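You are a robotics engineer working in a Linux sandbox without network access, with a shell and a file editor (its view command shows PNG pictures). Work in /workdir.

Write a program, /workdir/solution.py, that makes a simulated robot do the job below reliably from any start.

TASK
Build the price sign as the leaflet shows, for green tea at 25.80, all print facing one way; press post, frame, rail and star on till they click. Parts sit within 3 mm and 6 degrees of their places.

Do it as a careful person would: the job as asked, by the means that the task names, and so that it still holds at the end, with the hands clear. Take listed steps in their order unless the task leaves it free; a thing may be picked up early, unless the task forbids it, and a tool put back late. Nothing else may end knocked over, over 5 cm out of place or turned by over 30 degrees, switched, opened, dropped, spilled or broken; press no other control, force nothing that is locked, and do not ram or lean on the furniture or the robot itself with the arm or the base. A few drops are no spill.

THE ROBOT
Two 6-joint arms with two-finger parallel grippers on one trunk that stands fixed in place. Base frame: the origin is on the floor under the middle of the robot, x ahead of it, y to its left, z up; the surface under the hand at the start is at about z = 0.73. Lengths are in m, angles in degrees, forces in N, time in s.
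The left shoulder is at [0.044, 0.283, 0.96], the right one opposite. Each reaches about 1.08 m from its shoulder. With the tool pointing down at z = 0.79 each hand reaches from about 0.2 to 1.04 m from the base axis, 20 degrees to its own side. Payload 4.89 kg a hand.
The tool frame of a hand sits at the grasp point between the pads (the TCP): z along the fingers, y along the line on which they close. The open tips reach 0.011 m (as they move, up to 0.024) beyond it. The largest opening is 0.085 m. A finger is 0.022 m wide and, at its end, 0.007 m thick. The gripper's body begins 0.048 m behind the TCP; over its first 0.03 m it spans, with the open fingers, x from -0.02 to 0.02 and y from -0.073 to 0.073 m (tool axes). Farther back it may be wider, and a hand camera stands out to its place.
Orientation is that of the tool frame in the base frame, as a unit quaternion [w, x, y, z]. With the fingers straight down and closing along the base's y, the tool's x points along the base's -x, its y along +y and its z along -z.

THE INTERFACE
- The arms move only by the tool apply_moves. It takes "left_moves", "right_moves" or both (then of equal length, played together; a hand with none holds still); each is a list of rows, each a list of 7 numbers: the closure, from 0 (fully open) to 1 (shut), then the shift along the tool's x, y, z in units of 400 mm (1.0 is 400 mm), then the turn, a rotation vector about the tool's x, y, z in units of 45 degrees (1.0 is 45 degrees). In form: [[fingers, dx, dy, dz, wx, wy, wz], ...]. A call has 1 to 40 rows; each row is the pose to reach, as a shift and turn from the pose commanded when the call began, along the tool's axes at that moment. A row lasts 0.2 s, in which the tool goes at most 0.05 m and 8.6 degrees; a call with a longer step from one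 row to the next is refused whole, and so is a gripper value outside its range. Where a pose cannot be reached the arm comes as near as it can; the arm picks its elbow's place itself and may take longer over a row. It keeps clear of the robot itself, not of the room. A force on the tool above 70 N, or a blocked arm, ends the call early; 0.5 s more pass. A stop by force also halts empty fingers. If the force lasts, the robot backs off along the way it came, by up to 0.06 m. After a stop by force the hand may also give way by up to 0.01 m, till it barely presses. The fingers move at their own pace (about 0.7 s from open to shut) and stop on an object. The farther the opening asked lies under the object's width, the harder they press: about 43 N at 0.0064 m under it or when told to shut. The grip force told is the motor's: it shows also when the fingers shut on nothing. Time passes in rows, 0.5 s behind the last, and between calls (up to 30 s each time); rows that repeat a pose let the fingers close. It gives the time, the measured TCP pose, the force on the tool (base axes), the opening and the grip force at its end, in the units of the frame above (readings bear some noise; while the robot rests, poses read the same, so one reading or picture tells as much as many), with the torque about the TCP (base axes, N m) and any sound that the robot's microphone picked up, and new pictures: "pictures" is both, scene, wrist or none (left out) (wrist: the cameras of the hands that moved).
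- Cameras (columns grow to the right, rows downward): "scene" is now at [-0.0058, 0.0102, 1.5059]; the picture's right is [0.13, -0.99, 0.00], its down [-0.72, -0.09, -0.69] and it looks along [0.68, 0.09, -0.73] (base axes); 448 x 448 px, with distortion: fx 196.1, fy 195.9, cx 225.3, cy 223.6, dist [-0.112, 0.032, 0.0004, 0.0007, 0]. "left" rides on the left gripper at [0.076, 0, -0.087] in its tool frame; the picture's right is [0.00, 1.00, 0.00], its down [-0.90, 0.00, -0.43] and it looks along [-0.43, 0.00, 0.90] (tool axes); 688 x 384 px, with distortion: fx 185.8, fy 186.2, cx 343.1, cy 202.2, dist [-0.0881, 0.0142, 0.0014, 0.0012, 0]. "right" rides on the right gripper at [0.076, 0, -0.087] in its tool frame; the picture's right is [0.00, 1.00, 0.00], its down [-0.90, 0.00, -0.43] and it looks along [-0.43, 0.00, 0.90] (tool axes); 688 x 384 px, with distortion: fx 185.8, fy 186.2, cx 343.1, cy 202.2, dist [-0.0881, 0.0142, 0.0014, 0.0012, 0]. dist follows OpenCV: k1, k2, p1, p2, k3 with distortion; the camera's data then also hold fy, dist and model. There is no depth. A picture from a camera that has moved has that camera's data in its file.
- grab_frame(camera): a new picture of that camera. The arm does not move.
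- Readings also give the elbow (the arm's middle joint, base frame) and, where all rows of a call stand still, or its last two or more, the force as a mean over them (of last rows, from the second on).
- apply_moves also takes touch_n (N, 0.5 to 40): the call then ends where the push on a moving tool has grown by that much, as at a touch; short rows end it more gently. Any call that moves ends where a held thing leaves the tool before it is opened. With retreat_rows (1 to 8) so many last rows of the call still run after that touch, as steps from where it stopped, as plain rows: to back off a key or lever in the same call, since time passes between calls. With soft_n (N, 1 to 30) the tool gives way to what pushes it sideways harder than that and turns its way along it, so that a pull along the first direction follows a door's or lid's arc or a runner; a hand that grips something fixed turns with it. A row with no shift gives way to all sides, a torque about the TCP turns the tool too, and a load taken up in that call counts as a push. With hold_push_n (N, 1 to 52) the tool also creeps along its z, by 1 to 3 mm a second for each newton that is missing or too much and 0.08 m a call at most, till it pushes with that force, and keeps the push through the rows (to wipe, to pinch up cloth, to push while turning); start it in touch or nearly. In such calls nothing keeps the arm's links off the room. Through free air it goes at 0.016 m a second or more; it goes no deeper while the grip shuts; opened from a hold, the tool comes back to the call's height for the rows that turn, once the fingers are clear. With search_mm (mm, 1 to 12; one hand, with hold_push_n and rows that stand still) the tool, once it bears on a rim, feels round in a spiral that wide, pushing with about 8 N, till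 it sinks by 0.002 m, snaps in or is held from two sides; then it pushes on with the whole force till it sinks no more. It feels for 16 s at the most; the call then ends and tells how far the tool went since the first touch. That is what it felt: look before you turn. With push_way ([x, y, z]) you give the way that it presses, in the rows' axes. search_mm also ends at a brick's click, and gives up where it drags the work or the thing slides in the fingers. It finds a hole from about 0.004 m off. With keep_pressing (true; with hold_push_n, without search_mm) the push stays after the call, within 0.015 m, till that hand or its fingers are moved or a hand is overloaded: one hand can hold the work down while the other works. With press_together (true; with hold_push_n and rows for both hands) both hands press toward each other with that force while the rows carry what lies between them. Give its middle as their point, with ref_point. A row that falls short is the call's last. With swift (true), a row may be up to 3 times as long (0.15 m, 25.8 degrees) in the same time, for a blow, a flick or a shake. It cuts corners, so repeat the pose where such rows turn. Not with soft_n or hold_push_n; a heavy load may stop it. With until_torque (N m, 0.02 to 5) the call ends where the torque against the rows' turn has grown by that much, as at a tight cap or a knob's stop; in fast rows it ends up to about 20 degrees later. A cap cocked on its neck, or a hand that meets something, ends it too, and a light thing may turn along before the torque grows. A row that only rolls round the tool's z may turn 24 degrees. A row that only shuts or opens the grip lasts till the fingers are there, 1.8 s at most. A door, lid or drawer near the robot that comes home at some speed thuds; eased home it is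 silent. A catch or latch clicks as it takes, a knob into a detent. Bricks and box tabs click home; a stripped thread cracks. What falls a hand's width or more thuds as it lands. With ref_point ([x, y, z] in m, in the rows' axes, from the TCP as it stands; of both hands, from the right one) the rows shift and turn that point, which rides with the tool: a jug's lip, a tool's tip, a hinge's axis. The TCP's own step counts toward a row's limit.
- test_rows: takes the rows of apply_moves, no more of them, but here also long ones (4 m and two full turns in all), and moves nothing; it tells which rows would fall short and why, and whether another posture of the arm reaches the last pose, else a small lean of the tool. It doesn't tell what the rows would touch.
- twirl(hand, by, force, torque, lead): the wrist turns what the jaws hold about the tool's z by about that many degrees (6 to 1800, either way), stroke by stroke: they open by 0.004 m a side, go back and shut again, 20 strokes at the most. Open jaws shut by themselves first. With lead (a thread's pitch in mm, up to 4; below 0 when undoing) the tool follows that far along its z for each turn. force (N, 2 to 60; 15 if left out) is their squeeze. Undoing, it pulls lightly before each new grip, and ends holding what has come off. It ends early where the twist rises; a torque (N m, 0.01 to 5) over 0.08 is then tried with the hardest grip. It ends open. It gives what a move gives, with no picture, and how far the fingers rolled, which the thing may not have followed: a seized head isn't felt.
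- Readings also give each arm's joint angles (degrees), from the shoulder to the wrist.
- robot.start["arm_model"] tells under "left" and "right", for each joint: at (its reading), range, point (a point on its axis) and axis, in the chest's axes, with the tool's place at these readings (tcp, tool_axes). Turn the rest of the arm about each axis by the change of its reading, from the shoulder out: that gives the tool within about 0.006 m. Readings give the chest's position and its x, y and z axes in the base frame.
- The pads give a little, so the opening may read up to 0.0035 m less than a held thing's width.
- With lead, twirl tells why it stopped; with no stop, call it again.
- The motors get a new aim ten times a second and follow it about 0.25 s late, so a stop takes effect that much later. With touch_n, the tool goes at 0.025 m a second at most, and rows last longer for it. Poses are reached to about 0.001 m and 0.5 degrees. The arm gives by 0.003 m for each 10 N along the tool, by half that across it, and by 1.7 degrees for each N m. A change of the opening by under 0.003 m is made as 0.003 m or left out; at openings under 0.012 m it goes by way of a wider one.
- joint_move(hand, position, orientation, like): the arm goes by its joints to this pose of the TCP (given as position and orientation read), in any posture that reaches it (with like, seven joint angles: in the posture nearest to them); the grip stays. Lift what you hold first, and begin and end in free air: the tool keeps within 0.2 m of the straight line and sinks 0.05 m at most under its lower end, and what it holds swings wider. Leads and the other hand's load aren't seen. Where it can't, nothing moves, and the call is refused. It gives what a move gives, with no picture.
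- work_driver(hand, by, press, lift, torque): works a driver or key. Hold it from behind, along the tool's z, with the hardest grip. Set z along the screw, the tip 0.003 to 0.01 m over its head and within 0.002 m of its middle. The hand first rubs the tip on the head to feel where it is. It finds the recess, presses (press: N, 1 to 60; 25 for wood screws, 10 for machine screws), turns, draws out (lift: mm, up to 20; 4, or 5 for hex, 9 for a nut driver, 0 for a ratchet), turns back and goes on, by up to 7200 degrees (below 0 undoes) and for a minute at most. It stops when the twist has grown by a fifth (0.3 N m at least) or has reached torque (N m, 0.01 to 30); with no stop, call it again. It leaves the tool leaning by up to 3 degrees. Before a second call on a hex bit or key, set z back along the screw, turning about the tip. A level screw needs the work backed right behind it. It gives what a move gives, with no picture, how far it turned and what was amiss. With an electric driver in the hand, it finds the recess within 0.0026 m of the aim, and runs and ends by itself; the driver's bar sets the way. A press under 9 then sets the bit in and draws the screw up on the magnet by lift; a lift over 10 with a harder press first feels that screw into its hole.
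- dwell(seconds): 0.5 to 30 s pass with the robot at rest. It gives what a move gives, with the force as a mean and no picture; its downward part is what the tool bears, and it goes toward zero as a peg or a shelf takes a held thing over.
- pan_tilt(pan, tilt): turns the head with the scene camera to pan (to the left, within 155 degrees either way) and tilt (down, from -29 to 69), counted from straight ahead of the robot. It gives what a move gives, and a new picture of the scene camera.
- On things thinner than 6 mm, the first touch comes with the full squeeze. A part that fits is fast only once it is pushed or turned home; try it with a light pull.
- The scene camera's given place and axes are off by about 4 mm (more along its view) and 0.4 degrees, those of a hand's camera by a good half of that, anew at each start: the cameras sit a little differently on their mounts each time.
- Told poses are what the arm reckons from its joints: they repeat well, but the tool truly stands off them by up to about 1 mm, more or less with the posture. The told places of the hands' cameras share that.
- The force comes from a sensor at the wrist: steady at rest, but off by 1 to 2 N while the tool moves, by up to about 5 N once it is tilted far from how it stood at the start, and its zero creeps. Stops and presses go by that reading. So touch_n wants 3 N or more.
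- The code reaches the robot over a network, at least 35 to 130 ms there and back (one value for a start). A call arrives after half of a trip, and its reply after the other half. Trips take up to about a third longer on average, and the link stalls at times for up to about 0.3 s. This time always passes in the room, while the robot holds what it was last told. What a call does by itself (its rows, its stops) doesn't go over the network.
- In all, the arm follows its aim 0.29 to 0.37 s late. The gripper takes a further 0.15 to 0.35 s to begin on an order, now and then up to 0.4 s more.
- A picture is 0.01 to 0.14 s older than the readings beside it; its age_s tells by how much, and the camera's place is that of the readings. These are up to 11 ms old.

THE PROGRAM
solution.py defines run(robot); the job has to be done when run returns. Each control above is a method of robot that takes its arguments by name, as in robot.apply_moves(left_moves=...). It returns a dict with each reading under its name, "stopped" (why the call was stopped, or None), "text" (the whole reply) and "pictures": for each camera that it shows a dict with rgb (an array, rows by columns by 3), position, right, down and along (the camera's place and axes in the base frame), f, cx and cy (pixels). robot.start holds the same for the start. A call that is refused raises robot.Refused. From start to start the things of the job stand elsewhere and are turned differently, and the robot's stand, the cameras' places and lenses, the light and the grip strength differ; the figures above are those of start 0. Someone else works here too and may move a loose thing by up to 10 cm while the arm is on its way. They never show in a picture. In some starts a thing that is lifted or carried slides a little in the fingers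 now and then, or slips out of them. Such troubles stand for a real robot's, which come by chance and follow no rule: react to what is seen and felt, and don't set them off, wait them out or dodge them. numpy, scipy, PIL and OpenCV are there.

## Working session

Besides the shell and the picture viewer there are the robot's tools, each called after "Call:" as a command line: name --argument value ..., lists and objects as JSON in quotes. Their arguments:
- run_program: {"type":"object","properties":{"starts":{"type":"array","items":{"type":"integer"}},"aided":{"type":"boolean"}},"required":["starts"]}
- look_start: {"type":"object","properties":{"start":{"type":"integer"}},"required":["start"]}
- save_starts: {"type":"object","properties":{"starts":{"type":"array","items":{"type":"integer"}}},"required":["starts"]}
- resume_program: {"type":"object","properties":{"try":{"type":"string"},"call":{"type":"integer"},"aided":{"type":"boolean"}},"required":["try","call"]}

Start 0 reads:
time: 0.0
left_position: [0.6377, 0.2194, 0.9712]
left_orientation: [0.0, 0.0, 1.0, 0.0]
left_contact_force: [0.0, 0.0, 0.0]
left_moment: [0.0, 0.0, 0.0]
left_width: 0.0853
left_finger_force: 0.0
left_joint angles: [6.5, 18.4, 0.0, 94.1, 112.5, 90.0, 6.5]
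left_elbow: [0.193, 0.398, 1.3631]
right_position: [0.5599, -0.3174, 1.0267]
right_orientation: [0.0, 0.0, 1.0, 0.0]
right_contact_force: [0.0, 0.0, 0.0]
right_moment: [0.0, 0.0, 0.0]
right_width: 0.0853
right_finger_force: 0.0
right_joint angles: [-3.6, 2.4, 0.0, 104.8, 107.2, 90.0, -3.6]
right_elbow: [0.0778, -0.4141, 1.3848]
chest position: [-0.0001, 0.0, 0.9601]
chest axes: [[1.0, 0.0, 0.0], [0.0, 1.0, 0.0], [0.0, 0.0, 1.0]]
head pan, tilt: [7.3, 46.6]
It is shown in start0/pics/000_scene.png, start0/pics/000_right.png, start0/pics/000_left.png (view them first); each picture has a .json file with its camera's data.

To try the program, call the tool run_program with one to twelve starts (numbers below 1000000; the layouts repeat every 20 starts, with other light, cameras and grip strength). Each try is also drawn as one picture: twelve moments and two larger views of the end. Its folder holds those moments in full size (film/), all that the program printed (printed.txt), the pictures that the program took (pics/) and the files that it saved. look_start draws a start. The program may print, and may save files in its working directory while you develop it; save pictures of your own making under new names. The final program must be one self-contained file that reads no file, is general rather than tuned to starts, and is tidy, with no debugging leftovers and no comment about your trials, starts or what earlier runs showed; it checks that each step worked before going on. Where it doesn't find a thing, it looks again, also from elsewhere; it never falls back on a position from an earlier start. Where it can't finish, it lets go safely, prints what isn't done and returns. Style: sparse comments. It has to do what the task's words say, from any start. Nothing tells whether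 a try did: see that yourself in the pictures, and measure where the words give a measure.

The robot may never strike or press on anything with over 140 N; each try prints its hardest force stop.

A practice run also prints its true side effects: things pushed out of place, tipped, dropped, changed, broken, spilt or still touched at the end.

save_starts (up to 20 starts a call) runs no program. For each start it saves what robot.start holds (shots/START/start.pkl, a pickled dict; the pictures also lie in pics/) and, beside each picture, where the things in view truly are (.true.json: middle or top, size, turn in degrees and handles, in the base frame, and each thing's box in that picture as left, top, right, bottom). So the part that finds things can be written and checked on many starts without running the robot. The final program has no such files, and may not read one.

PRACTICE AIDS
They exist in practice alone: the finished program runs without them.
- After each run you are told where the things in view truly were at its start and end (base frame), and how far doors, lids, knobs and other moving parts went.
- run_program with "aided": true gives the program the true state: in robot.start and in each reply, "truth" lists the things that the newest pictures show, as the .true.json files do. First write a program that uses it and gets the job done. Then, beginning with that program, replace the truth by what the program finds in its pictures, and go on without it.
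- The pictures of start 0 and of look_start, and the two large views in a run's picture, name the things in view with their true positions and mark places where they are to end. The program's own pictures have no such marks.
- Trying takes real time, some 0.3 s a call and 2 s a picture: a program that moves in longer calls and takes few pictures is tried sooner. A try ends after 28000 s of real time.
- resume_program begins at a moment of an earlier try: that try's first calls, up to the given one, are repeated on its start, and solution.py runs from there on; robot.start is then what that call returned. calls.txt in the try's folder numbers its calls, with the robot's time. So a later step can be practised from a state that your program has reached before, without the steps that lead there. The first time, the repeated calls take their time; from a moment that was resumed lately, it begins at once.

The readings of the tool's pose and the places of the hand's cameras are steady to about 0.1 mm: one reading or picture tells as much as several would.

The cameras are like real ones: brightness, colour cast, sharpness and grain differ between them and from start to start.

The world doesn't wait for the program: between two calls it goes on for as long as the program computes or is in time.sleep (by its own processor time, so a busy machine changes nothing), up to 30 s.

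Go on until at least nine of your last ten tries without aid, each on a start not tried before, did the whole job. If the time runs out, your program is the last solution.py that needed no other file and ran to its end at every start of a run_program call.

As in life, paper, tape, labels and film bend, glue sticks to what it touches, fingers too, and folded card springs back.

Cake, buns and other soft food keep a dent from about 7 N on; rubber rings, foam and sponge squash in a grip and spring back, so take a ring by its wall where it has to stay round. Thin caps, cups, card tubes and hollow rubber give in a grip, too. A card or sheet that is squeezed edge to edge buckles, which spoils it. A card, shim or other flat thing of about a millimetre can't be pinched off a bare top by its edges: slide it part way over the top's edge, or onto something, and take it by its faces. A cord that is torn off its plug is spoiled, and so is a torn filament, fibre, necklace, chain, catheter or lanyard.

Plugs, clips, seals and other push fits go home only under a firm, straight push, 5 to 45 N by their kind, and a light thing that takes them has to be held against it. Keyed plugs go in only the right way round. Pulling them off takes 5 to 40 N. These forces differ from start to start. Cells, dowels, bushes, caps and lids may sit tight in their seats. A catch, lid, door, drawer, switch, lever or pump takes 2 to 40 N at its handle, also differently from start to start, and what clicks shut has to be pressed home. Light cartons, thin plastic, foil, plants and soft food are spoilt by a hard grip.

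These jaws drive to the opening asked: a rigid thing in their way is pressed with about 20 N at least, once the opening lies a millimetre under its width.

```bash
cd /workdir; ls -laR . | head -50; cat start0/pics/*.json; nproc; free -g; python3 -V; python3 -c "import cv2, numpy, scipy; print(cv2.__version__, numpy.__version__, scipy.__version__)"
```

```text
.:
total 16
drwxr-xr-x  4 agent agent 4096 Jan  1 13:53 .
drwxr-xr-x 22 root  root  4096 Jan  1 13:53 ..
drwxr-xr-x  2 agent agent 4096 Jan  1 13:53 pics
drwxr-xr-x  3 agent agent 4096 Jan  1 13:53 start0

./pics:
total 8
drwxr-xr-x 2 agent agent 4096 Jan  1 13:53 .
drwxr-xr-x 4 agent agent 4096 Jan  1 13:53 ..

./start0:
total 12
drwxr-xr-x 3 agent agent 4096 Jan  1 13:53 .
drwxr-xr-x 4 agent agent 4096 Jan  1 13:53 ..
drwxr-xr-x 2 agent agent 4096 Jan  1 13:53 pics

./start0/pics:
total 1064
drwxr-xr-x 2 agent agent   4096 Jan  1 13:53 .
drwxr-xr-x 3 agent agent   4096 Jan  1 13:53 ..
-rw-r--r-- 1 agent agent    271 Jan  1  1970 000_left.json
-rw-r--r-- 1 agent agent 400389 Jan  1  1970 000_left.png
-rw-r--r-- 1 agent agent    274 Jan  1  1970 000_right.json
-rw-r--r-- 1 agent agent 352778 Jan  1  1970 000_right.png
-rw-r--r-- 1 agent agent    275 Jan  1  1970 000_scene.json
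-rw-r--r-- 1 agent agent 309769 Jan  1  1970 000_scene.png
{"position": [0.561, 0.2186, 1.0568], "right": [0.0001, 1.0, -0.0005], "down": [0.9023, 0.0002, 0.431], "along": [0.431, -0.0006, -0.9023], "f": 185.8, "cx": 343.1, "cy": 202.2, "fy": 186.2, "dist": [-0.0881, 0.0142, 0.0014, 0.0012, 0], "model": "radial", "age_s": 0.029}{"position": [0.4842, -0.3175, 1.1136], "right": [-0.0006, 1.0, -0.001], "down": [0.9026, 0.001, 0.4305], "along": [0.4305, -0.0006, -0.9026], "f": 185.8, "cx": 343.1, "cy": 202.2, "fy": 186.2, "dist": [-0.0881, 0.0142, 0.0014, 0.0012, 0], "model": "radial", "age_s": 0.049}{"position": [-0.0058, 0.0102, 1.5059], "right": [0.1268, -0.9919, 0.0], "down": [-0.7204, -0.0921, -0.6875], "along": [0.6819, 0.0871, -0.7262], "f": 196.1, "cx": 225.3, "cy": 223.6, "fy": 195.9, "dist": [-0.112, 0.032, 0.0004, 0.0007, 0], "model": "radial", "age_s": 0.048}2
               total        used        free      shared  buff/cache   available
Mem:               3           0           3           0           0           3
Swap:              0           0           0
Python 3.13.15
4.12.0 2.3.5 1.16.1
```

View /workdir/start0/pics/000_scene.png

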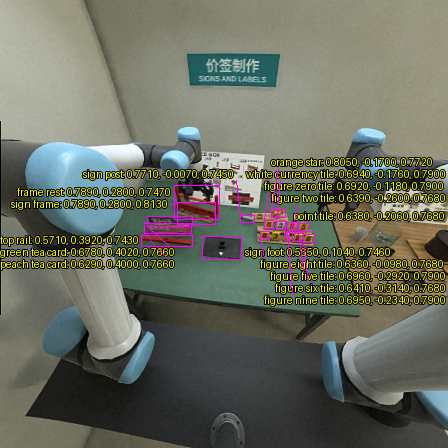

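View /workdir/start0/pics/000_right.png

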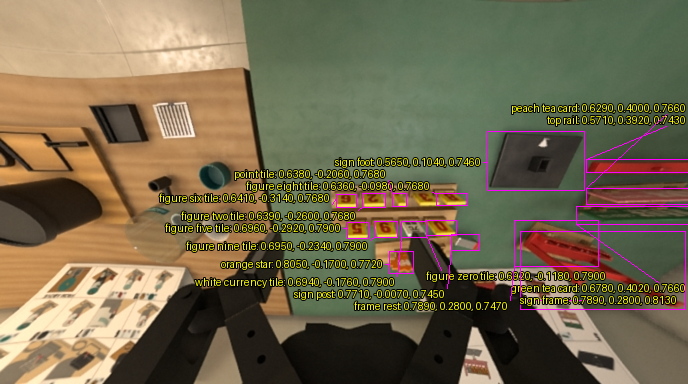

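View /workdir/start0/pics/000_left.png

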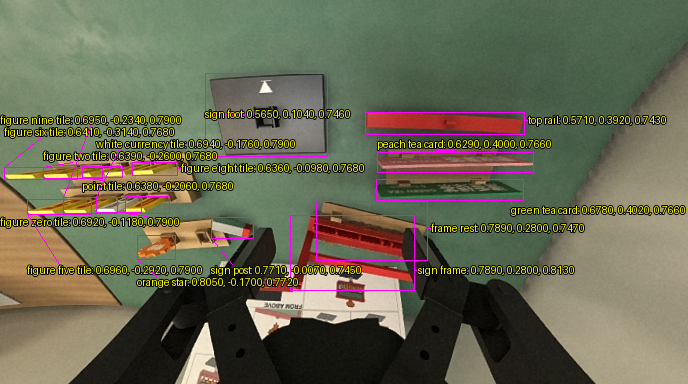

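Call:
save_starts --starts '[0,1,2,3,4,5,6,7,8,9,10,11,12,13,14,15,16,17,18,19]'

```text
shots/0: start.pkl, pics/000_scene.true.json, pics/000_right.true.json, pics/000_left.true.json
shots/1: start.pkl, pics/000_scene.true.json, pics/000_right.true.json, pics/000_left.true.json
shots/2: start.pkl, pics/000_scene.true.json, pics/000_right.true.json, pics/000_left.true.json
shots/3: start.pkl, pics/000_scene.true.json, pics/000_right.true.json, pics/000_left.true.json
shots/4: start.pkl, pics/000_scene.true.json, pics/000_right.true.json, pics/000_left.true.json
shots/5: start.pkl, pics/000_scene.true.json, pics/000_right.true.json, pics/000_left.true.json
shots/6: start.pkl, pics/000_scene.true.json, pics/000_right.true.json, pics/000_left.true.json
shots/7: start.pkl, pics/000_scene.true.json, pics/000_right.true.json, pics/000_left.true.json
shots/8: start.pkl, pics/000_scene.true.json, pics/000_right.true.json, pics/000_left.true.json
shots/9: start.pkl, pics/000_scene.true.json, pics/000_right.true.json, pics/000_left.true.json
shots/10: start.pkl, pics/000_scene.true.json, pics/000_right.true.json, pics/000_left.true.json
shots/11: start.pkl, pics/000_scene.true.json, pics/000_right.true.json, pics/000_left.true.json
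shots/12: start.pkl, pics/000_scene.true.json, pics/000_right.true.json, pics/000_left.true.json
shots/13: start.pkl, pics/000_scene.true.json, pics/000_right.true.json, pics/000_left.true.json
shots/14: start.pkl, pics/000_scene.true.json, pics/000_right.true.json, pics/000_left.true.json
shots/15: start.pkl, pics/000_scene.true.json, pics/000_right.true.json, pics/000_left.true.json
shots/16: start.pkl, pics/000_scene.true.json, pics/000_right.true.json, pics/000_left.true.json
shots/17: start.pkl, pics/000_scene.true.json, pics/000_right.true.json, pics/000_left.true.json
shots/18: start.pkl, pics/000_scene.true.json, pics/000_right.true.json, pics/000_left.true.json
shots/19: start.pkl, pics/000_scene.true.json, pics/000_right.true.json, pics/000_left.true.json
```

Call:
look_start --start 1

```text
time: 0.0
left_position: [0.6658, 0.2458, 1.073]
left_orientation: [0.001, 0.0, 1.0, 0.0]
left_contact_force: [0.0, 0.0, 0.0]
left_moment: [0.0, 0.0, 0.0]
left_width: 0.0852
left_finger_force: 0.1
left_joint angles: [3.8, 17.3, 0.0, 80.1, 97.6, 90.0, 3.8]
left_elbow: [0.186, 0.405, 1.3661]
right_position: [0.7065, -0.2726, 0.9772]
right_orientation: [0.0, 0.0, 1.0, 0.0]
right_contact_force: [0.0, 0.0, 0.0]
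right_moment: [0.0, 0.0, 0.0]
right_width: 0.0852
right_finger_force: 0.1
right_joint angles: [1.2, 24.8, 0.0, 84.0, 108.8, 90.0, 1.2]
right_elbow: [0.238, -0.409, 1.3459]
chest position: [-0.0001, -0.0002, 0.96]
chest axes: [[1.0, 0.0, 0.0], [0.0, 1.0, 0.0], [0.0, 0.0, 1.0]]
head pan, tilt: [7.3, 48.1]
pictures: runs/002_start1/pics/000_scene.png, runs/002_start1/pics/000_right.png, runs/002_start1/pics/000_left.png
```

```bash
cd /workdir; ls shots/0 shots/0/pics; cat shots/0/pics/000_scene.true.json; echo; python3 -c "
import pickle
d=pickle.load(open('shots/0/start.pkl','rb'))
for k,v in d.items():
    if k=='pictures':
        for c,p in v.items(): print(c,{a:(b if a!='rgb' else b.shape) for a,b in p.items()})
    else: print(k, v)
"
```

```text
shots/0:
pics
start.pkl

shots/0/pics:
000_left.json
000_left.png
000_left.true.json
000_right.json
000_right.png
000_right.true.json
000_scene.json
000_scene.png
000_scene.true.json
{"time_s": 0.0, "things": [{"name": "sign foot", "centre": [0.565, 0.104, 0.746], "size": [0.18, 0.12, 0.033], "yaw": -90.0, "tilt": 0, "foot_top_z": [0.73, 0.763], "box": [202, 236, 241, 259]}, {"name": "figure eight tile", "centre": [0.636, -0.098, 0.768], "size": [0.038, 0.006, 0.06], "yaw": -89.0, "tilt": 0, "foot_top_z": [0.738, 0.798], "box": [260, 231, 269, 239]}, {"name": "point tile", "centre": [0.638, -0.206, 0.768], "size": [0.014, 0.006, 0.06], "yaw": -89.0, "tilt": 0, "foot_top_z": [0.738, 0.798], "box": [284, 232, 289, 240]}, {"name": "figure two tile", "centre": [0.639, -0.26, 0.768], "size": [0.038, 0.006, 0.06], "yaw": -89.0, "tilt": 0, "foot_top_z": [0.738, 0.798], "box": [292, 233, 303, 241]}, {"name": "figure zero tile", "centre": [0.692, -0.118, 0.79], "size": [0.038, 0.006, 0.06], "yaw": -89.0, "tilt": 0, "foot_top_z": [0.76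, 0.82], "box": [264, 220, 273, 228]}, {"name": "white currency tile", "centre": [0.694, -0.176, 0.79], "size": [0.035, 0.006, 0.06], "yaw": -89.0, "tilt": 0, "foot_top_z": [0.76, 0.82], "box": [276, 221, 285, 229]}, {"name": "figure five tile", "centre": [0.696, -0.292, 0.79], "size": [0.038, 0.006, 0.06], "yaw": -89.0, "tilt": 0, "foot_top_z": [0.76, 0.82], "box": [298, 223, 309, 231]}, {"name": "green tea card", "centre": [0.678, 0.402, 0.766], "size": [0.24, 0.004, 0.056], "yaw": -88.0, "tilt": 0, "foot_top_z": [0.738, 0.794], "box": [147, 216, 192, 226]}, {"name": "sign post", "centre": [0.771, -0.007, 0.745], "size": [0.02, 0.02, 0.075], "yaw": 96.0, "tilt": 98, "foot_top_z": [0.73, 0.761], "box": [240, 215, 254, 222]}, {"name": "sign frame", "centre": [0.789, 0.28, 0.813], "size": [0.256, 0.046, 0.147], "yaw": -105.0, "tilt": 0, "foot_top_z": [0.74, 0.887], "box": [174, 185, 219, 219]}, {"name": "top rail", "centre": [0.571, 0.392, 0.743], "size": [0.263, 0.023, 0.027], "yaw": -90.0, "tilt": 0, "foot_top_z": [0.73, 0.757], "box": [141, 235, 192, 246]}, {"name": "orange star", "centre": [0.805, -0.17, 0.772], "size": [0.072, 0.013, 0.064], "yaw": -84.0, "tilt": 0, "foot_top_z": [0.74, 0.804], "box": [271, 209, 285, 217]}, {"name": "figure six tile", "centre": [0.641, -0.314, 0.768], "size": [0.038, 0.006, 0.06], "yaw": -89.0, "tilt": 0, "foot_top_z": [0.738, 0.798], "box": [303, 234, 314, 242]}, {"name": "peach tea card", "centre": [0.629, 0.4, 0.766], "size": [0.24, 0.004, 0.056], "yaw": -88.0, "tilt": 0, "foot_top_z": [0.738, 0.794], "box": [144, 223, 191, 233]}, {"name": "figure nine tile", "centre": [0.695, -0.234, 0.79], "size": [0.038, 0.006, 0.06], "yaw": -89.0, "tilt": 0, "foot_top_z": [0.76, 0.82], "box": [287, 222, 297, 230]}, {"name": "frame rest", "centre":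 [0.789, 0.28, 0.747], "size": [0.22, 0.09, 0.034], "yaw": -105.0, "tilt": 0, "foot_top_z": [0.73, 0.764], "box": [177, 202, 215, 224]}]}
stopped None
text time: 0.0
left_position: [0.6377, 0.2194, 0.9712]
left_orientation: [0.0, 0.0, 1.0, 0.0]
left_contact_force: [0.0, 0.0, 0.0]
left_moment: [0.0, 0.0, 0.0]
left_width: 0.0853
left_finger_force: 0.0
left_joint angles: [6.5, 18.4, 0.0, 94.1, 112.5, 90.0, 6.5]
left_elbow: [0.193, 0.398, 1.3631]
right_position: [0.5599, -0.3174, 1.0267]
right_orientation: [0.0, 0.0, 1.0, 0.0]
right_contact_force: [0.0, 0.0, 0.0]
right_moment: [0.0, 0.0, 0.0]
right_width: 0.0853
right_finger_force: 0.0
right_joint angles: [-3.6, 2.4, 0.0, 104.8, 107.2, 90.0, -3.6]
right_elbow: [0.0778, -0.4141, 1.3848]
chest position: [-0.0001, 0.0, 0.9601]
chest axes: [[1.0, 0.0, 0.0], [0.0, 1.0, 0.0], [0.0, 0.0, 1.0]]
head pan, tilt: [7.3, 46.6]
time 0.0
left_position [0.6377, 0.2194, 0.9712]
left_orientation [0.0, 0.0, 1.0, 0.0]
left_contact_force [0.0, 0.0, 0.0]
left_moment [0.0, 0.0, 0.0]
left_width 0.0853
left_finger_force 0.0
left_joint angles [6.5, 18.4, 0.0, 94.1, 112.5, 90.0, 6.5]
left_elbow [0.193, 0.398, 1.3631]
right_position [0.5599, -0.3174, 1.0267]
right_orientation [0.0, 0.0, 1.0, 0.0]
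right_contact_force [0.0, 0.0, 0.0]
right_moment [0.0, 0.0, 0.0]
right_width 0.0853
right_finger_force 0.0
right_joint angles [-3.6, 2.4, 0.0, 104.8, 107.2, 90.0, -3.6]
right_elbow [0.0778, -0.4141, 1.3848]
chest position [-0.0001, 0.0, 0.9601]
chest axes [[1.0, 0.0, 0.0], [0.0, 1.0, 0.0], [0.0, 0.0, 1.0]]
head pan, tilt [7.3, 46.6]
scene {'position': array([-0.0058,  0.0102,  1.5059]), 'right': array([ 0.1268, -0.9919,  0.    ]), 'down': array([-0.7204, -0.0921, -0.6875]), 'along': array([ 0.6819,  0.0871, -0.7262]), 'f': 196.1, 'cx': 225.3, 'cy': 223.6, 'fy': 195.9, 'dist': array([-0.112 ,  0.032 ,  0.0004,  0.0007,  0.    ]), 'model': 'radial', 'age_s': 0.048, 'rgb': (448, 448, 3)}
right {'position': array([ 0.4842, -0.3175,  1.1136]), 'right': array([-6.e-04,  1.e+00, -1.e-03]), 'down': array([0.9026, 0.001 , 0.4305]), 'along': array([ 4.305e-01, -6.000e-04, -9.026e-01]), 'f': 185.8, 'cx': 343.1, 'cy': 202.2, 'fy': 186.2, 'dist': array([-0.0881,  0.0142,  0.0014,  0.0012,  0.    ]), 'model': 'radial', 'age_s': 0.049, 'rgb': (384, 688, 3)}
left {'position': array([0.561 , 0.2186, 1.0568]), 'right': array([ 1.e-04,  1.e+00, -5.e-04]), 'down': array([9.023e-01, 2.000e-04, 4.310e-01]), 'along': array([ 4.310e-01, -6.000e-04, -9.023e-01]), 'f': 185.8, 'cx': 343.1, 'cy': 202.2, 'fy': 186.2, 'dist': array([-0.0881,  0.0142,  0.0014,  0.0012,  0.    ]), 'model': 'radial', 'age_s': 0.029, 'rgb': (384, 688, 3)}
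arm_model {'left': {'at': [6.48, 18.44, 0.0, 94.05, 112.51, 89.99, 6.48], 'range': [[-170.0, 170.0], [-95.0, 112.0], [0.0, 0.0], [2.0, 164.0], [-66.0, 273.0], [-170.0, 170.0], [-175.0, 175.0]], 'point': [[0.06, 0.42, 0.0], [0.0444, 0.2829, 0.0], [0.0444, 0.2829, 0.0], [0.1928, 0.3979, 0.4032], [0.5526, 0.357, 0.2532], [0.5383, 0.2308, 0.2532], [0.6377, 0.2195, 0.1532]], 'axis': [[0.0, 0.0, -1.0], [0.1129, 0.9936, 0.0], [0.0, 0.0, 0.0], [0.1129, 0.9936, 0.0], [-0.1129, -0.9936, 0.0], [0.9936, -0.1129, 0.0002], [-0.0002, 0.0001, 1.0]], 'slides': [False, False, False, False, False, False, False], 'tcp': [0.6377, 0.2194, 0.0112], 'tool_axes': [[-1.0, 0.0001, -0.0002], [0.0001, 1.0, -0.0001], [0.0002, -0.0001, -1.0]]}, 'right': {'at': [-3.6, 2.42, 0.0, 104.8, 107.21, 90.03, -3.64], 'range': [[-170.0, 170.0], [-95.0, 112.0], [0.0, 0.0], [2.0, 164.0], [-66.0, 273.0], [-170.0, 170.0], [-175.0, 175.0]], 'point': [[0.06, -0.42, 0.0], [0.0687, -0.2823, 0.0], [0.0687, -0.2823, 0.0], [0.0783, -0.4141, 0.4246], [0.452, -0.4377, 0.3086], [0.46, -0.3109, 0.3086], [0.5598, -0.3173, 0.2086]], 'axis': [[0.0, 0.0, 1.0], [0.0629, 0.998, 0.0], [0.0, 0.0, 0.0], [0.0629, 0.998, 0.0], [-0.0629, -0.998, 0.0], [-0.998, 0.0629, 0.0002], [-0.0002, -0.0005, -1.0]], 'slides': [False, False, False, False, False, False, False], 'tcp': [0.5598, -0.3173, 0.0665], 'tool_axes': [[-1.0, -0.0006, 0.0002], [-0.0006, 1.0, -0.0005], [-0.0002, -0.0005, -1.0]]}}
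```

View /workdir/runs/002_start1/pics/000_scene.png

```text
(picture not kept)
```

```bash
cd /workdir; cat > tab.py <<'E'
import json,glob
T={}
for s in range(20):
    d={}
    for c in ['scene','left','right']:
        for t in json.load(open(f'shots/{s}/pics/000_{c}.true.json'))['things']:
            d[t['name']]=t
    T[s]=d
names=sorted({n for d in T.values() for n in d})
if __name__=='__main__':
  for n in names:
    print(n, {tuple(d[n]['size']) for d in T.values() if n in d}, {k for d in T.values() if n in d for k in d[n]})
    if 'tile' in n and 'rack' not in n: continue
    for s in range(20):
        t=T[s].get(n)
        if t: print('   ',s,t['centre'],t['yaw'],t['tilt'],t['foot_top_z'])
E
python3 tab.py
```

```text
card rack {(0.2, 0.08, 0.024)} {'yaw', 'centre', 'tilt', 'name', 'foot_top_z', 'box', 'size'}
    4 [0.659, 0.359, 0.742] -86.0 0 [0.73, 0.754]
    5 [0.706, 0.278, 0.742] -95.0 0 [0.73, 0.754]
    8 [0.55, 0.379, 0.742] -92.0 0 [0.73, 0.754]
figure eight tile {(0.038, 0.006, 0.06)} {'yaw', 'centre', 'tilt', 'name', 'foot_top_z', 'box', 'size'}
figure five tile {(0.038, 0.006, 0.06)} {'yaw', 'centre', 'tilt', 'name', 'foot_top_z', 'box', 'size'}
figure nine tile {(0.038, 0.006, 0.06)} {'yaw', 'centre', 'tilt', 'name', 'foot_top_z', 'box', 'size'}
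figure six tile {(0.038, 0.006, 0.06)} {'yaw', 'centre', 'tilt', 'name', 'foot_top_z', 'box', 'size'}
figure three tile {(0.038, 0.006, 0.06)} {'yaw', 'centre', 'tilt', 'name', 'foot_top_z', 'box', 'size'}
figure two tile {(0.038, 0.006, 0.06)} {'yaw', 'centre', 'tilt', 'name', 'foot_top_z', 'box', 'size'}
figure zero tile {(0.038, 0.006, 0.06)} {'yaw', 'centre', 'tilt', 'name', 'foot_top_z', 'box', 'size'}
frame rest {(0.22, 0.09, 0.034)} {'yaw', 'centre', 'tilt', 'name', 'foot_top_z', 'box', 'size'}
    0 [0.789, 0.28, 0.747] -105.0 0 [0.73, 0.764]
    12 [0.695, 0.255, 0.747] -90.0 0 [0.73, 0.764]
green tea card {(0.24, 0.004, 0.056)} {'yaw', 'centre', 'tilt', 'name', 'foot_top_z', 'box', 'size'}
    0 [0.678, 0.402, 0.766] -88.0 0 [0.738, 0.794]
    1 [0.579, 0.355, 0.766] -90.0 0 [0.738, 0.794]
    2 [0.68, 0.277, 0.766] -86.0 0 [0.738, 0.794]
    3 [0.714, 0.398, 0.766] -82.0 0 [0.738, 0.794]
    4 [0.684, 0.361, 0.766] -86.0 0 [0.738, 0.794]
    5 [0.731, 0.276, 0.766] -95.0 0 [0.738, 0.794]
    6 [0.645, 0.389, 0.766] -86.0 0 [0.738, 0.794]
    7 [0.675, 0.331, 0.766] -87.0 0 [0.738, 0.794]
    8 [0.575, 0.378, 0.766] -92.0 0 [0.738, 0.794]
    9 [0.59, 0.329, 0.766] -92.0 0 [0.738, 0.794]
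    10 [0.641, 0.342, 0.766] -96.0 0 [0.738, 0.794]
    11 [0.632, 0.304, 0.766] -95.0 0 [0.738, 0.794]
    12 [0.582, 0.295, 0.766] -90.0 0 [0.738, 0.794]
    13 [0.743, 0.281, 0.766] -85.0 0 [0.738, 0.794]
    14 [0.678, 0.325, 0.766] -91.0 0 [0.738, 0.794]
    15 [0.758, 0.365, 0.766] -84.0 0 [0.738, 0.794]
    16 [0.591, 0.32, 0.766] -89.0 0 [0.738, 0.794]
    17 [0.754, 0.263, 0.766] -85.0 0 [0.738, 0.794]
    18 [0.7, 0.31, 0.766] -84.0 0 [0.738, 0.794]
    19 [0.596, 0.329, 0.766] -86.0 0 [0.738, 0.794]
orange star {(0.072, 0.013, 0.064)} {'yaw', 'centre', 'tilt', 'name', 'foot_top_z', 'box', 'size'}
    0 [0.805, -0.17, 0.772] -84.0 0 [0.74, 0.804]
    1 [0.706, -0.179, 0.772] -88.0 0 [0.74, 0.804]
    2 [0.811, -0.319, 0.772] -73.0 0 [0.74, 0.804]
    3 [0.827, -0.169, 0.772] -90.0 0 [0.74, 0.804]
    4 [0.806, -0.171, 0.772] -88.0 0 [0.74, 0.804]
    5 [0.845, -0.25, 0.772] -90.0 0 [0.74, 0.804]
    6 [0.759, -0.192, 0.772] -95.0 0 [0.74, 0.804]
    7 [0.815, -0.194, 0.772] -83.0 0 [0.74, 0.804]
    8 [0.694, -0.253, 0.772] -90.0 0 [0.74, 0.804]
    9 [0.648, -0.316, 0.772] -98.0 0 [0.74, 0.804]
    10 [0.742, -0.278, 0.772] -77.0 0 [0.74, 0.804]
    11 [0.745, -0.25, 0.772] -90.0 0 [0.74, 0.804]
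    12 [0.695, -0.309, 0.772] -93.0 0 [0.74, 0.804]
    13 [0.839, -0.335, 0.772] -89.0 0 [0.74, 0.804]
    14 [0.795, -0.2, 0.772] -90.0 0 [0.74, 0.804]
    15 [0.857, -0.163, 0.772] -87.0 0 [0.74, 0.804]
    16 [0.695, -0.25, 0.772] -90.0 0 [0.74, 0.804]
    17 [0.853, -0.287, 0.772] -86.0 0 [0.74, 0.804]
    18 [0.792, -0.254, 0.772] -95.0 0 [0.74, 0.804]
    19 [0.686, -0.265, 0.772] -86.0 0 [0.74, 0.804]
peach tea card {(0.24, 0.004, 0.056)} {'yaw', 'centre', 'tilt', 'name', 'foot_top_z', 'box', 'size'}
    0 [0.629, 0.4, 0.766] -88.0 0 [0.738, 0.794]
    3 [0.665, 0.391, 0.766] -82.0 0 [0.738, 0.794]
    4 [0.634, 0.357, 0.766] -86.0 0 [0.738, 0.794]
    5 [0.681, 0.28, 0.766] -95.0 0 [0.738, 0.794]
    8 [0.525, 0.38, 0.766] -92.0 0 [0.738, 0.794]
    10 [0.592, 0.346, 0.766] -96.0 0 [0.738, 0.794]
    11 [0.583, 0.308, 0.766] -95.0 0 [0.738, 0.794]
    12 [0.532, 0.295, 0.766] -90.0 0 [0.738, 0.794]
    15 [0.708, 0.36, 0.766] -84.0 0 [0.738, 0.794]
    17 [0.704, 0.258, 0.766] -85.0 0 [0.738, 0.794]
    18 [0.65, 0.305, 0.766] -84.0 0 [0.738, 0.794]
    19 [0.546, 0.325, 0.766] -86.0 0 [0.738, 0.794]
point tile {(0.014, 0.006, 0.06)} {'yaw', 'centre', 'tilt', 'name', 'foot_top_z', 'box', 'size'}
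post rack {(0.2, 0.07, 0.024)} {'yaw', 'centre', 'tilt', 'name', 'foot_top_z', 'box', 'size'}
    1 [0.704, -0.144, 0.742] -88.0 0 [0.73, 0.754]
    9 [0.653, -0.282, 0.742] -98.0 0 [0.73, 0.754]
    19 [0.684, -0.23, 0.742] -86.0 0 [0.73, 0.754]
price sign leaflet {(0.42, 0.193, 0.265)} {'yaw', 'centre', 'tilt', 'name', 'foot_top_z', 'box', 'size'}
    12 [0.873, -0.002, 0.863] -91.0 0 [0.73, 0.995]
sign foot {(0.18, 0.12, 0.033)} {'yaw', 'centre', 'tilt', 'name', 'foot_top_z', 'box', 'size'}
    0 [0.565, 0.104, 0.746] -90.0 0 [0.73, 0.763]
    1 [0.51, 0.062, 0.746] -66.0 0 [0.73, 0.763]
    2 [0.625, -0.013, 0.746] -145.0 0 [0.73, 0.763]
    3 [0.664, 0.111, 0.746] -96.0 0 [0.73, 0.763]
    4 [0.661, 0.065, 0.746] 83.0 0 [0.73, 0.763]
    5 [0.778, 0.021, 0.746] -20.0 0 [0.73, 0.763]
    6 [0.661, 0.144, 0.746] 106.0 0 [0.73, 0.763]
    7 [0.726, 0.077, 0.746] 37.0 0 [0.73, 0.763]
    8 [0.576, 0.094, 0.746] 65.0 0 [0.73, 0.763]
    9 [0.588, 0.004, 0.746] -85.0 0 [0.73, 0.763]
    10 [0.662, 0.047, 0.746] -68.0 0 [0.73, 0.763]
    11 [0.552, 0.017, 0.746] 148.0 0 [0.73, 0.763]
    12 [0.657, -0.044, 0.746] 100.0 0 [0.73, 0.763]
    13 [0.779, 0.028, 0.746] -179.0 0 [0.73, 0.763]
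    14 [0.637, 0.04, 0.746] 14.0 0 [0.73, 0.763]
    15 [0.738, 0.117, 0.746] -119.0 0 [0.73, 0.763]
    16 [0.577, 0.039, 0.746] -122.0 0 [0.73, 0.763]
    17 [0.646, -0.043, 0.746] 31.0 0 [0.73, 0.763]
    18 [0.711, 0.01, 0.746] 58.0 0 [0.73, 0.763]
    19 [0.593, 0.039, 0.746] -150.0 0 [0.73, 0.763]
sign frame {(0.256, 0.046, 0.147)} {'yaw', 'centre', 'tilt', 'name', 'foot_top_z', 'box', 'size'}
    0 [0.789, 0.28, 0.813] -105.0 0 [0.74, 0.887]
    1 [0.769, 0.393, 0.803] 176.0 0 [0.73, 0.877]
    2 [0.8, 0.284, 0.813] -87.0 0 [0.74, 0.887]
    3 [0.812, 0.321, 0.813] -91.0 0 [0.74, 0.887]
    4 [0.869, 0.423, 0.809] -8.0 10 [0.714, 0.904]
    5 [0.914, 0.289, 0.809] 173.0 10 [0.714, 0.904]
    6 [0.742, 0.416, 0.813] -96.0 0 [0.74, 0.887]
    7 [0.784, 0.359, 0.813] -99.0 0 [0.74, 0.887]
    8 [0.686, 0.372, 0.813] -102.0 0 [0.74, 0.887]
    9 [0.683, 0.311, 0.813] -94.0 0 [0.74, 0.887]
    10 [0.743, 0.323, 0.813] -88.0 0 [0.74, 0.887]
    11 [0.723, 0.309, 0.813] -88.0 0 [0.74, 0.887]
    12 [0.764, 0.303, 0.803] 9.0 0 [0.73, 0.877]
    13 [0.848, 0.29, 0.813] -98.0 0 [0.74, 0.887]
    14 [0.769, 0.343, 0.813] -87.0 0 [0.74, 0.887]
    15 [0.927, 0.429, 0.803] -163.0 0 [0.73, 0.877]
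    16 [0.681, 0.3, 0.813] -97.0 0 [0.74, 0.887]
    17 [0.828, -0.003, 0.803] 100.0 0 [0.73, 0.877]
    18 [0.793, 0.263, 0.813] -93.0 0 [0.74, 0.887]
    19 [0.773, 0.298, 0.803] 5.0 0 [0.73, 0.877]
sign post {(0.02, 0.02, 0.075)} {'yaw', 'centre', 'tilt', 'name', 'foot_top_z', 'box', 'size'}
    0 [0.771, -0.007, 0.745] 96.0 98 [0.73, 0.761]
    1 [0.618, -0.255, 0.74] -17.0 90 [0.73, 0.75]
    2 [0.825, 0.003, 0.74] -96.0 90 [0.73, 0.75]
    3 [0.849, 0.133, 0.74] 76.0 90 [0.73, 0.75]
    4 [0.727, -0.163, 0.74] 120.0 90 [0.73, 0.75]
    5 [0.923, -0.239, 0.74] 86.0 90 [0.73, 0.75]
    6 [0.592, 0.0, 0.74] -171.0 90 [0.73, 0.75]
    7 [0.726, -0.083, 0.74] 60.0 90 [0.73, 0.75]
    8 [0.728, 0.073, 0.74] -162.0 90 [0.73, 0.75]
    9 [0.538, 0.146, 0.74] -149.0 90 [0.73, 0.75]
    10 [0.712, -0.382, 0.74] 161.0 90 [0.73, 0.75]
    11 [0.813, -0.275, 0.74] -65.0 90 [0.73, 0.75]
    12 [0.543, 0.059, 0.74] 109.0 90 [0.73, 0.75]
    13 [0.628, -0.05, 0.74] 70.0 90 [0.73, 0.75]
    14 [0.849, -0.041, 0.74] -99.0 90 [0.73, 0.75]
    15 [0.672, 0.205, 0.74] -169.0 90 [0.73, 0.75]
    16 [0.751, -0.233, 0.74] 79.0 90 [0.73, 0.75]
    17 [0.848, -0.386, 0.74] 141.0 90 [0.73, 0.75]
    18 [0.76, -0.234, 0.75] -171.0 90 [0.74, 0.76]
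    19 [0.465, -0.109, 0.74] -10.0 90 [0.73, 0.75]
tile rack {(0.28, 0.09, 0.044)} {'yaw', 'centre', 'tilt', 'name', 'foot_top_z', 'box', 'size'}
    1 [0.502, -0.201, 0.752] -88.0 0 [0.73, 0.774]
    2 [0.67, -0.301, 0.752] -92.0 0 [0.73, 0.774]
    6 [0.625, -0.191, 0.752] -97.0 0 [0.73, 0.774]
    7 [0.626, -0.24, 0.752] -86.0 0 [0.73, 0.774]
    9 [0.52, -0.251, 0.752] -88.0 0 [0.73, 0.774]
    13 [0.691, -0.282, 0.752] -76.0 0 [0.73, 0.774]
    14 [0.64, -0.242, 0.752] -113.0 0 [0.73, 0.774]
    16 [0.569, -0.304, 0.752] -81.0 0 [0.73, 0.774]
    18 [0.642, -0.274, 0.752] -89.0 0 [0.73, 0.774]
top rail {(0.263, 0.023, 0.027)} {'yaw', 'centre', 'tilt', 'name', 'foot_top_z', 'box', 'size'}
    0 [0.571, 0.392, 0.743] -90.0 0 [0.73, 0.757]
    1 [0.467, 0.339, 0.743] -96.0 0 [0.73, 0.757]
    2 [0.566, 0.285, 0.743] -95.0 0 [0.73, 0.757]
    3 [0.577, 0.392, 0.743] -84.0 0 [0.73, 0.757]
    4 [0.573, 0.366, 0.743] -91.0 0 [0.73, 0.757]
    5 [0.617, 0.314, 0.743] -94.0 0 [0.73, 0.757]
    6 [0.514, 0.314, 0.743] 89.0 0 [0.73, 0.757]
    7 [0.569, 0.299, 0.743] 93.0 0 [0.73, 0.757]
    8 [0.466, 0.365, 0.743] -91.0 0 [0.73, 0.757]
    9 [0.464, 0.278, 0.743] 89.0 0 [0.73, 0.757]
    10 [0.519, 0.298, 0.743] -94.0 0 [0.73, 0.757]
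    11 [0.524, 0.294, 0.743] -86.0 0 [0.73, 0.757]
    12 [0.473, 0.179, 0.743] -85.0 0 [0.73, 0.757]
    13 [0.625, 0.248, 0.743] -84.0 0 [0.73, 0.757]
    14 [0.569, 0.37, 0.743] -89.0 0 [0.73, 0.757]
    15 [0.618, 0.392, 0.743] -82.0 0 [0.73, 0.757]
    16 [0.476, 0.331, 0.743] -94.0 0 [0.73, 0.757]
    17 [0.628, 0.23, 0.743] -92.0 0 [0.73, 0.757]
    18 [0.578, 0.22, 0.743] -94.0 0 [0.73, 0.757]
    19 [0.468, 0.305, 0.743] -78.0 0 [0.73, 0.757]
white currency tile {(0.035, 0.006, 0.06)} {'yaw', 'centre', 'tilt', 'name', 'foot_top_z', 'box', 'size'}
```

```bash
cd /workdir; mkdir -p v; cat > mont.py <<'E'
import pickle,numpy as np,cv2
ims=[]
for s in range(20):
    d=pickle.load(open(f'shots/{s}/start.pkl','rb'))
    im=d['pictures']['scene']['rgb'][130:320,90:370]
    im=cv2.resize(im,None,fx=2,fy=2,interpolation=cv2.INTER_CUBIC)
    cv2.putText(im,str(s),(5,25),0,1,(255,255,0),2)
    ims.append(im)
for k in range(0,20,9):
    a=ims[k:k+9]
    while len(a)<9: a.append(np.zeros_like(ims[0]))
    cv2.imwrite(f'v/m{k}.png',np.vstack([np.hstack(a[i:i+3]) for i in (0,3,6)])[:,:,::-1])
E
python3 mont.py
```

```text
(no output)
```

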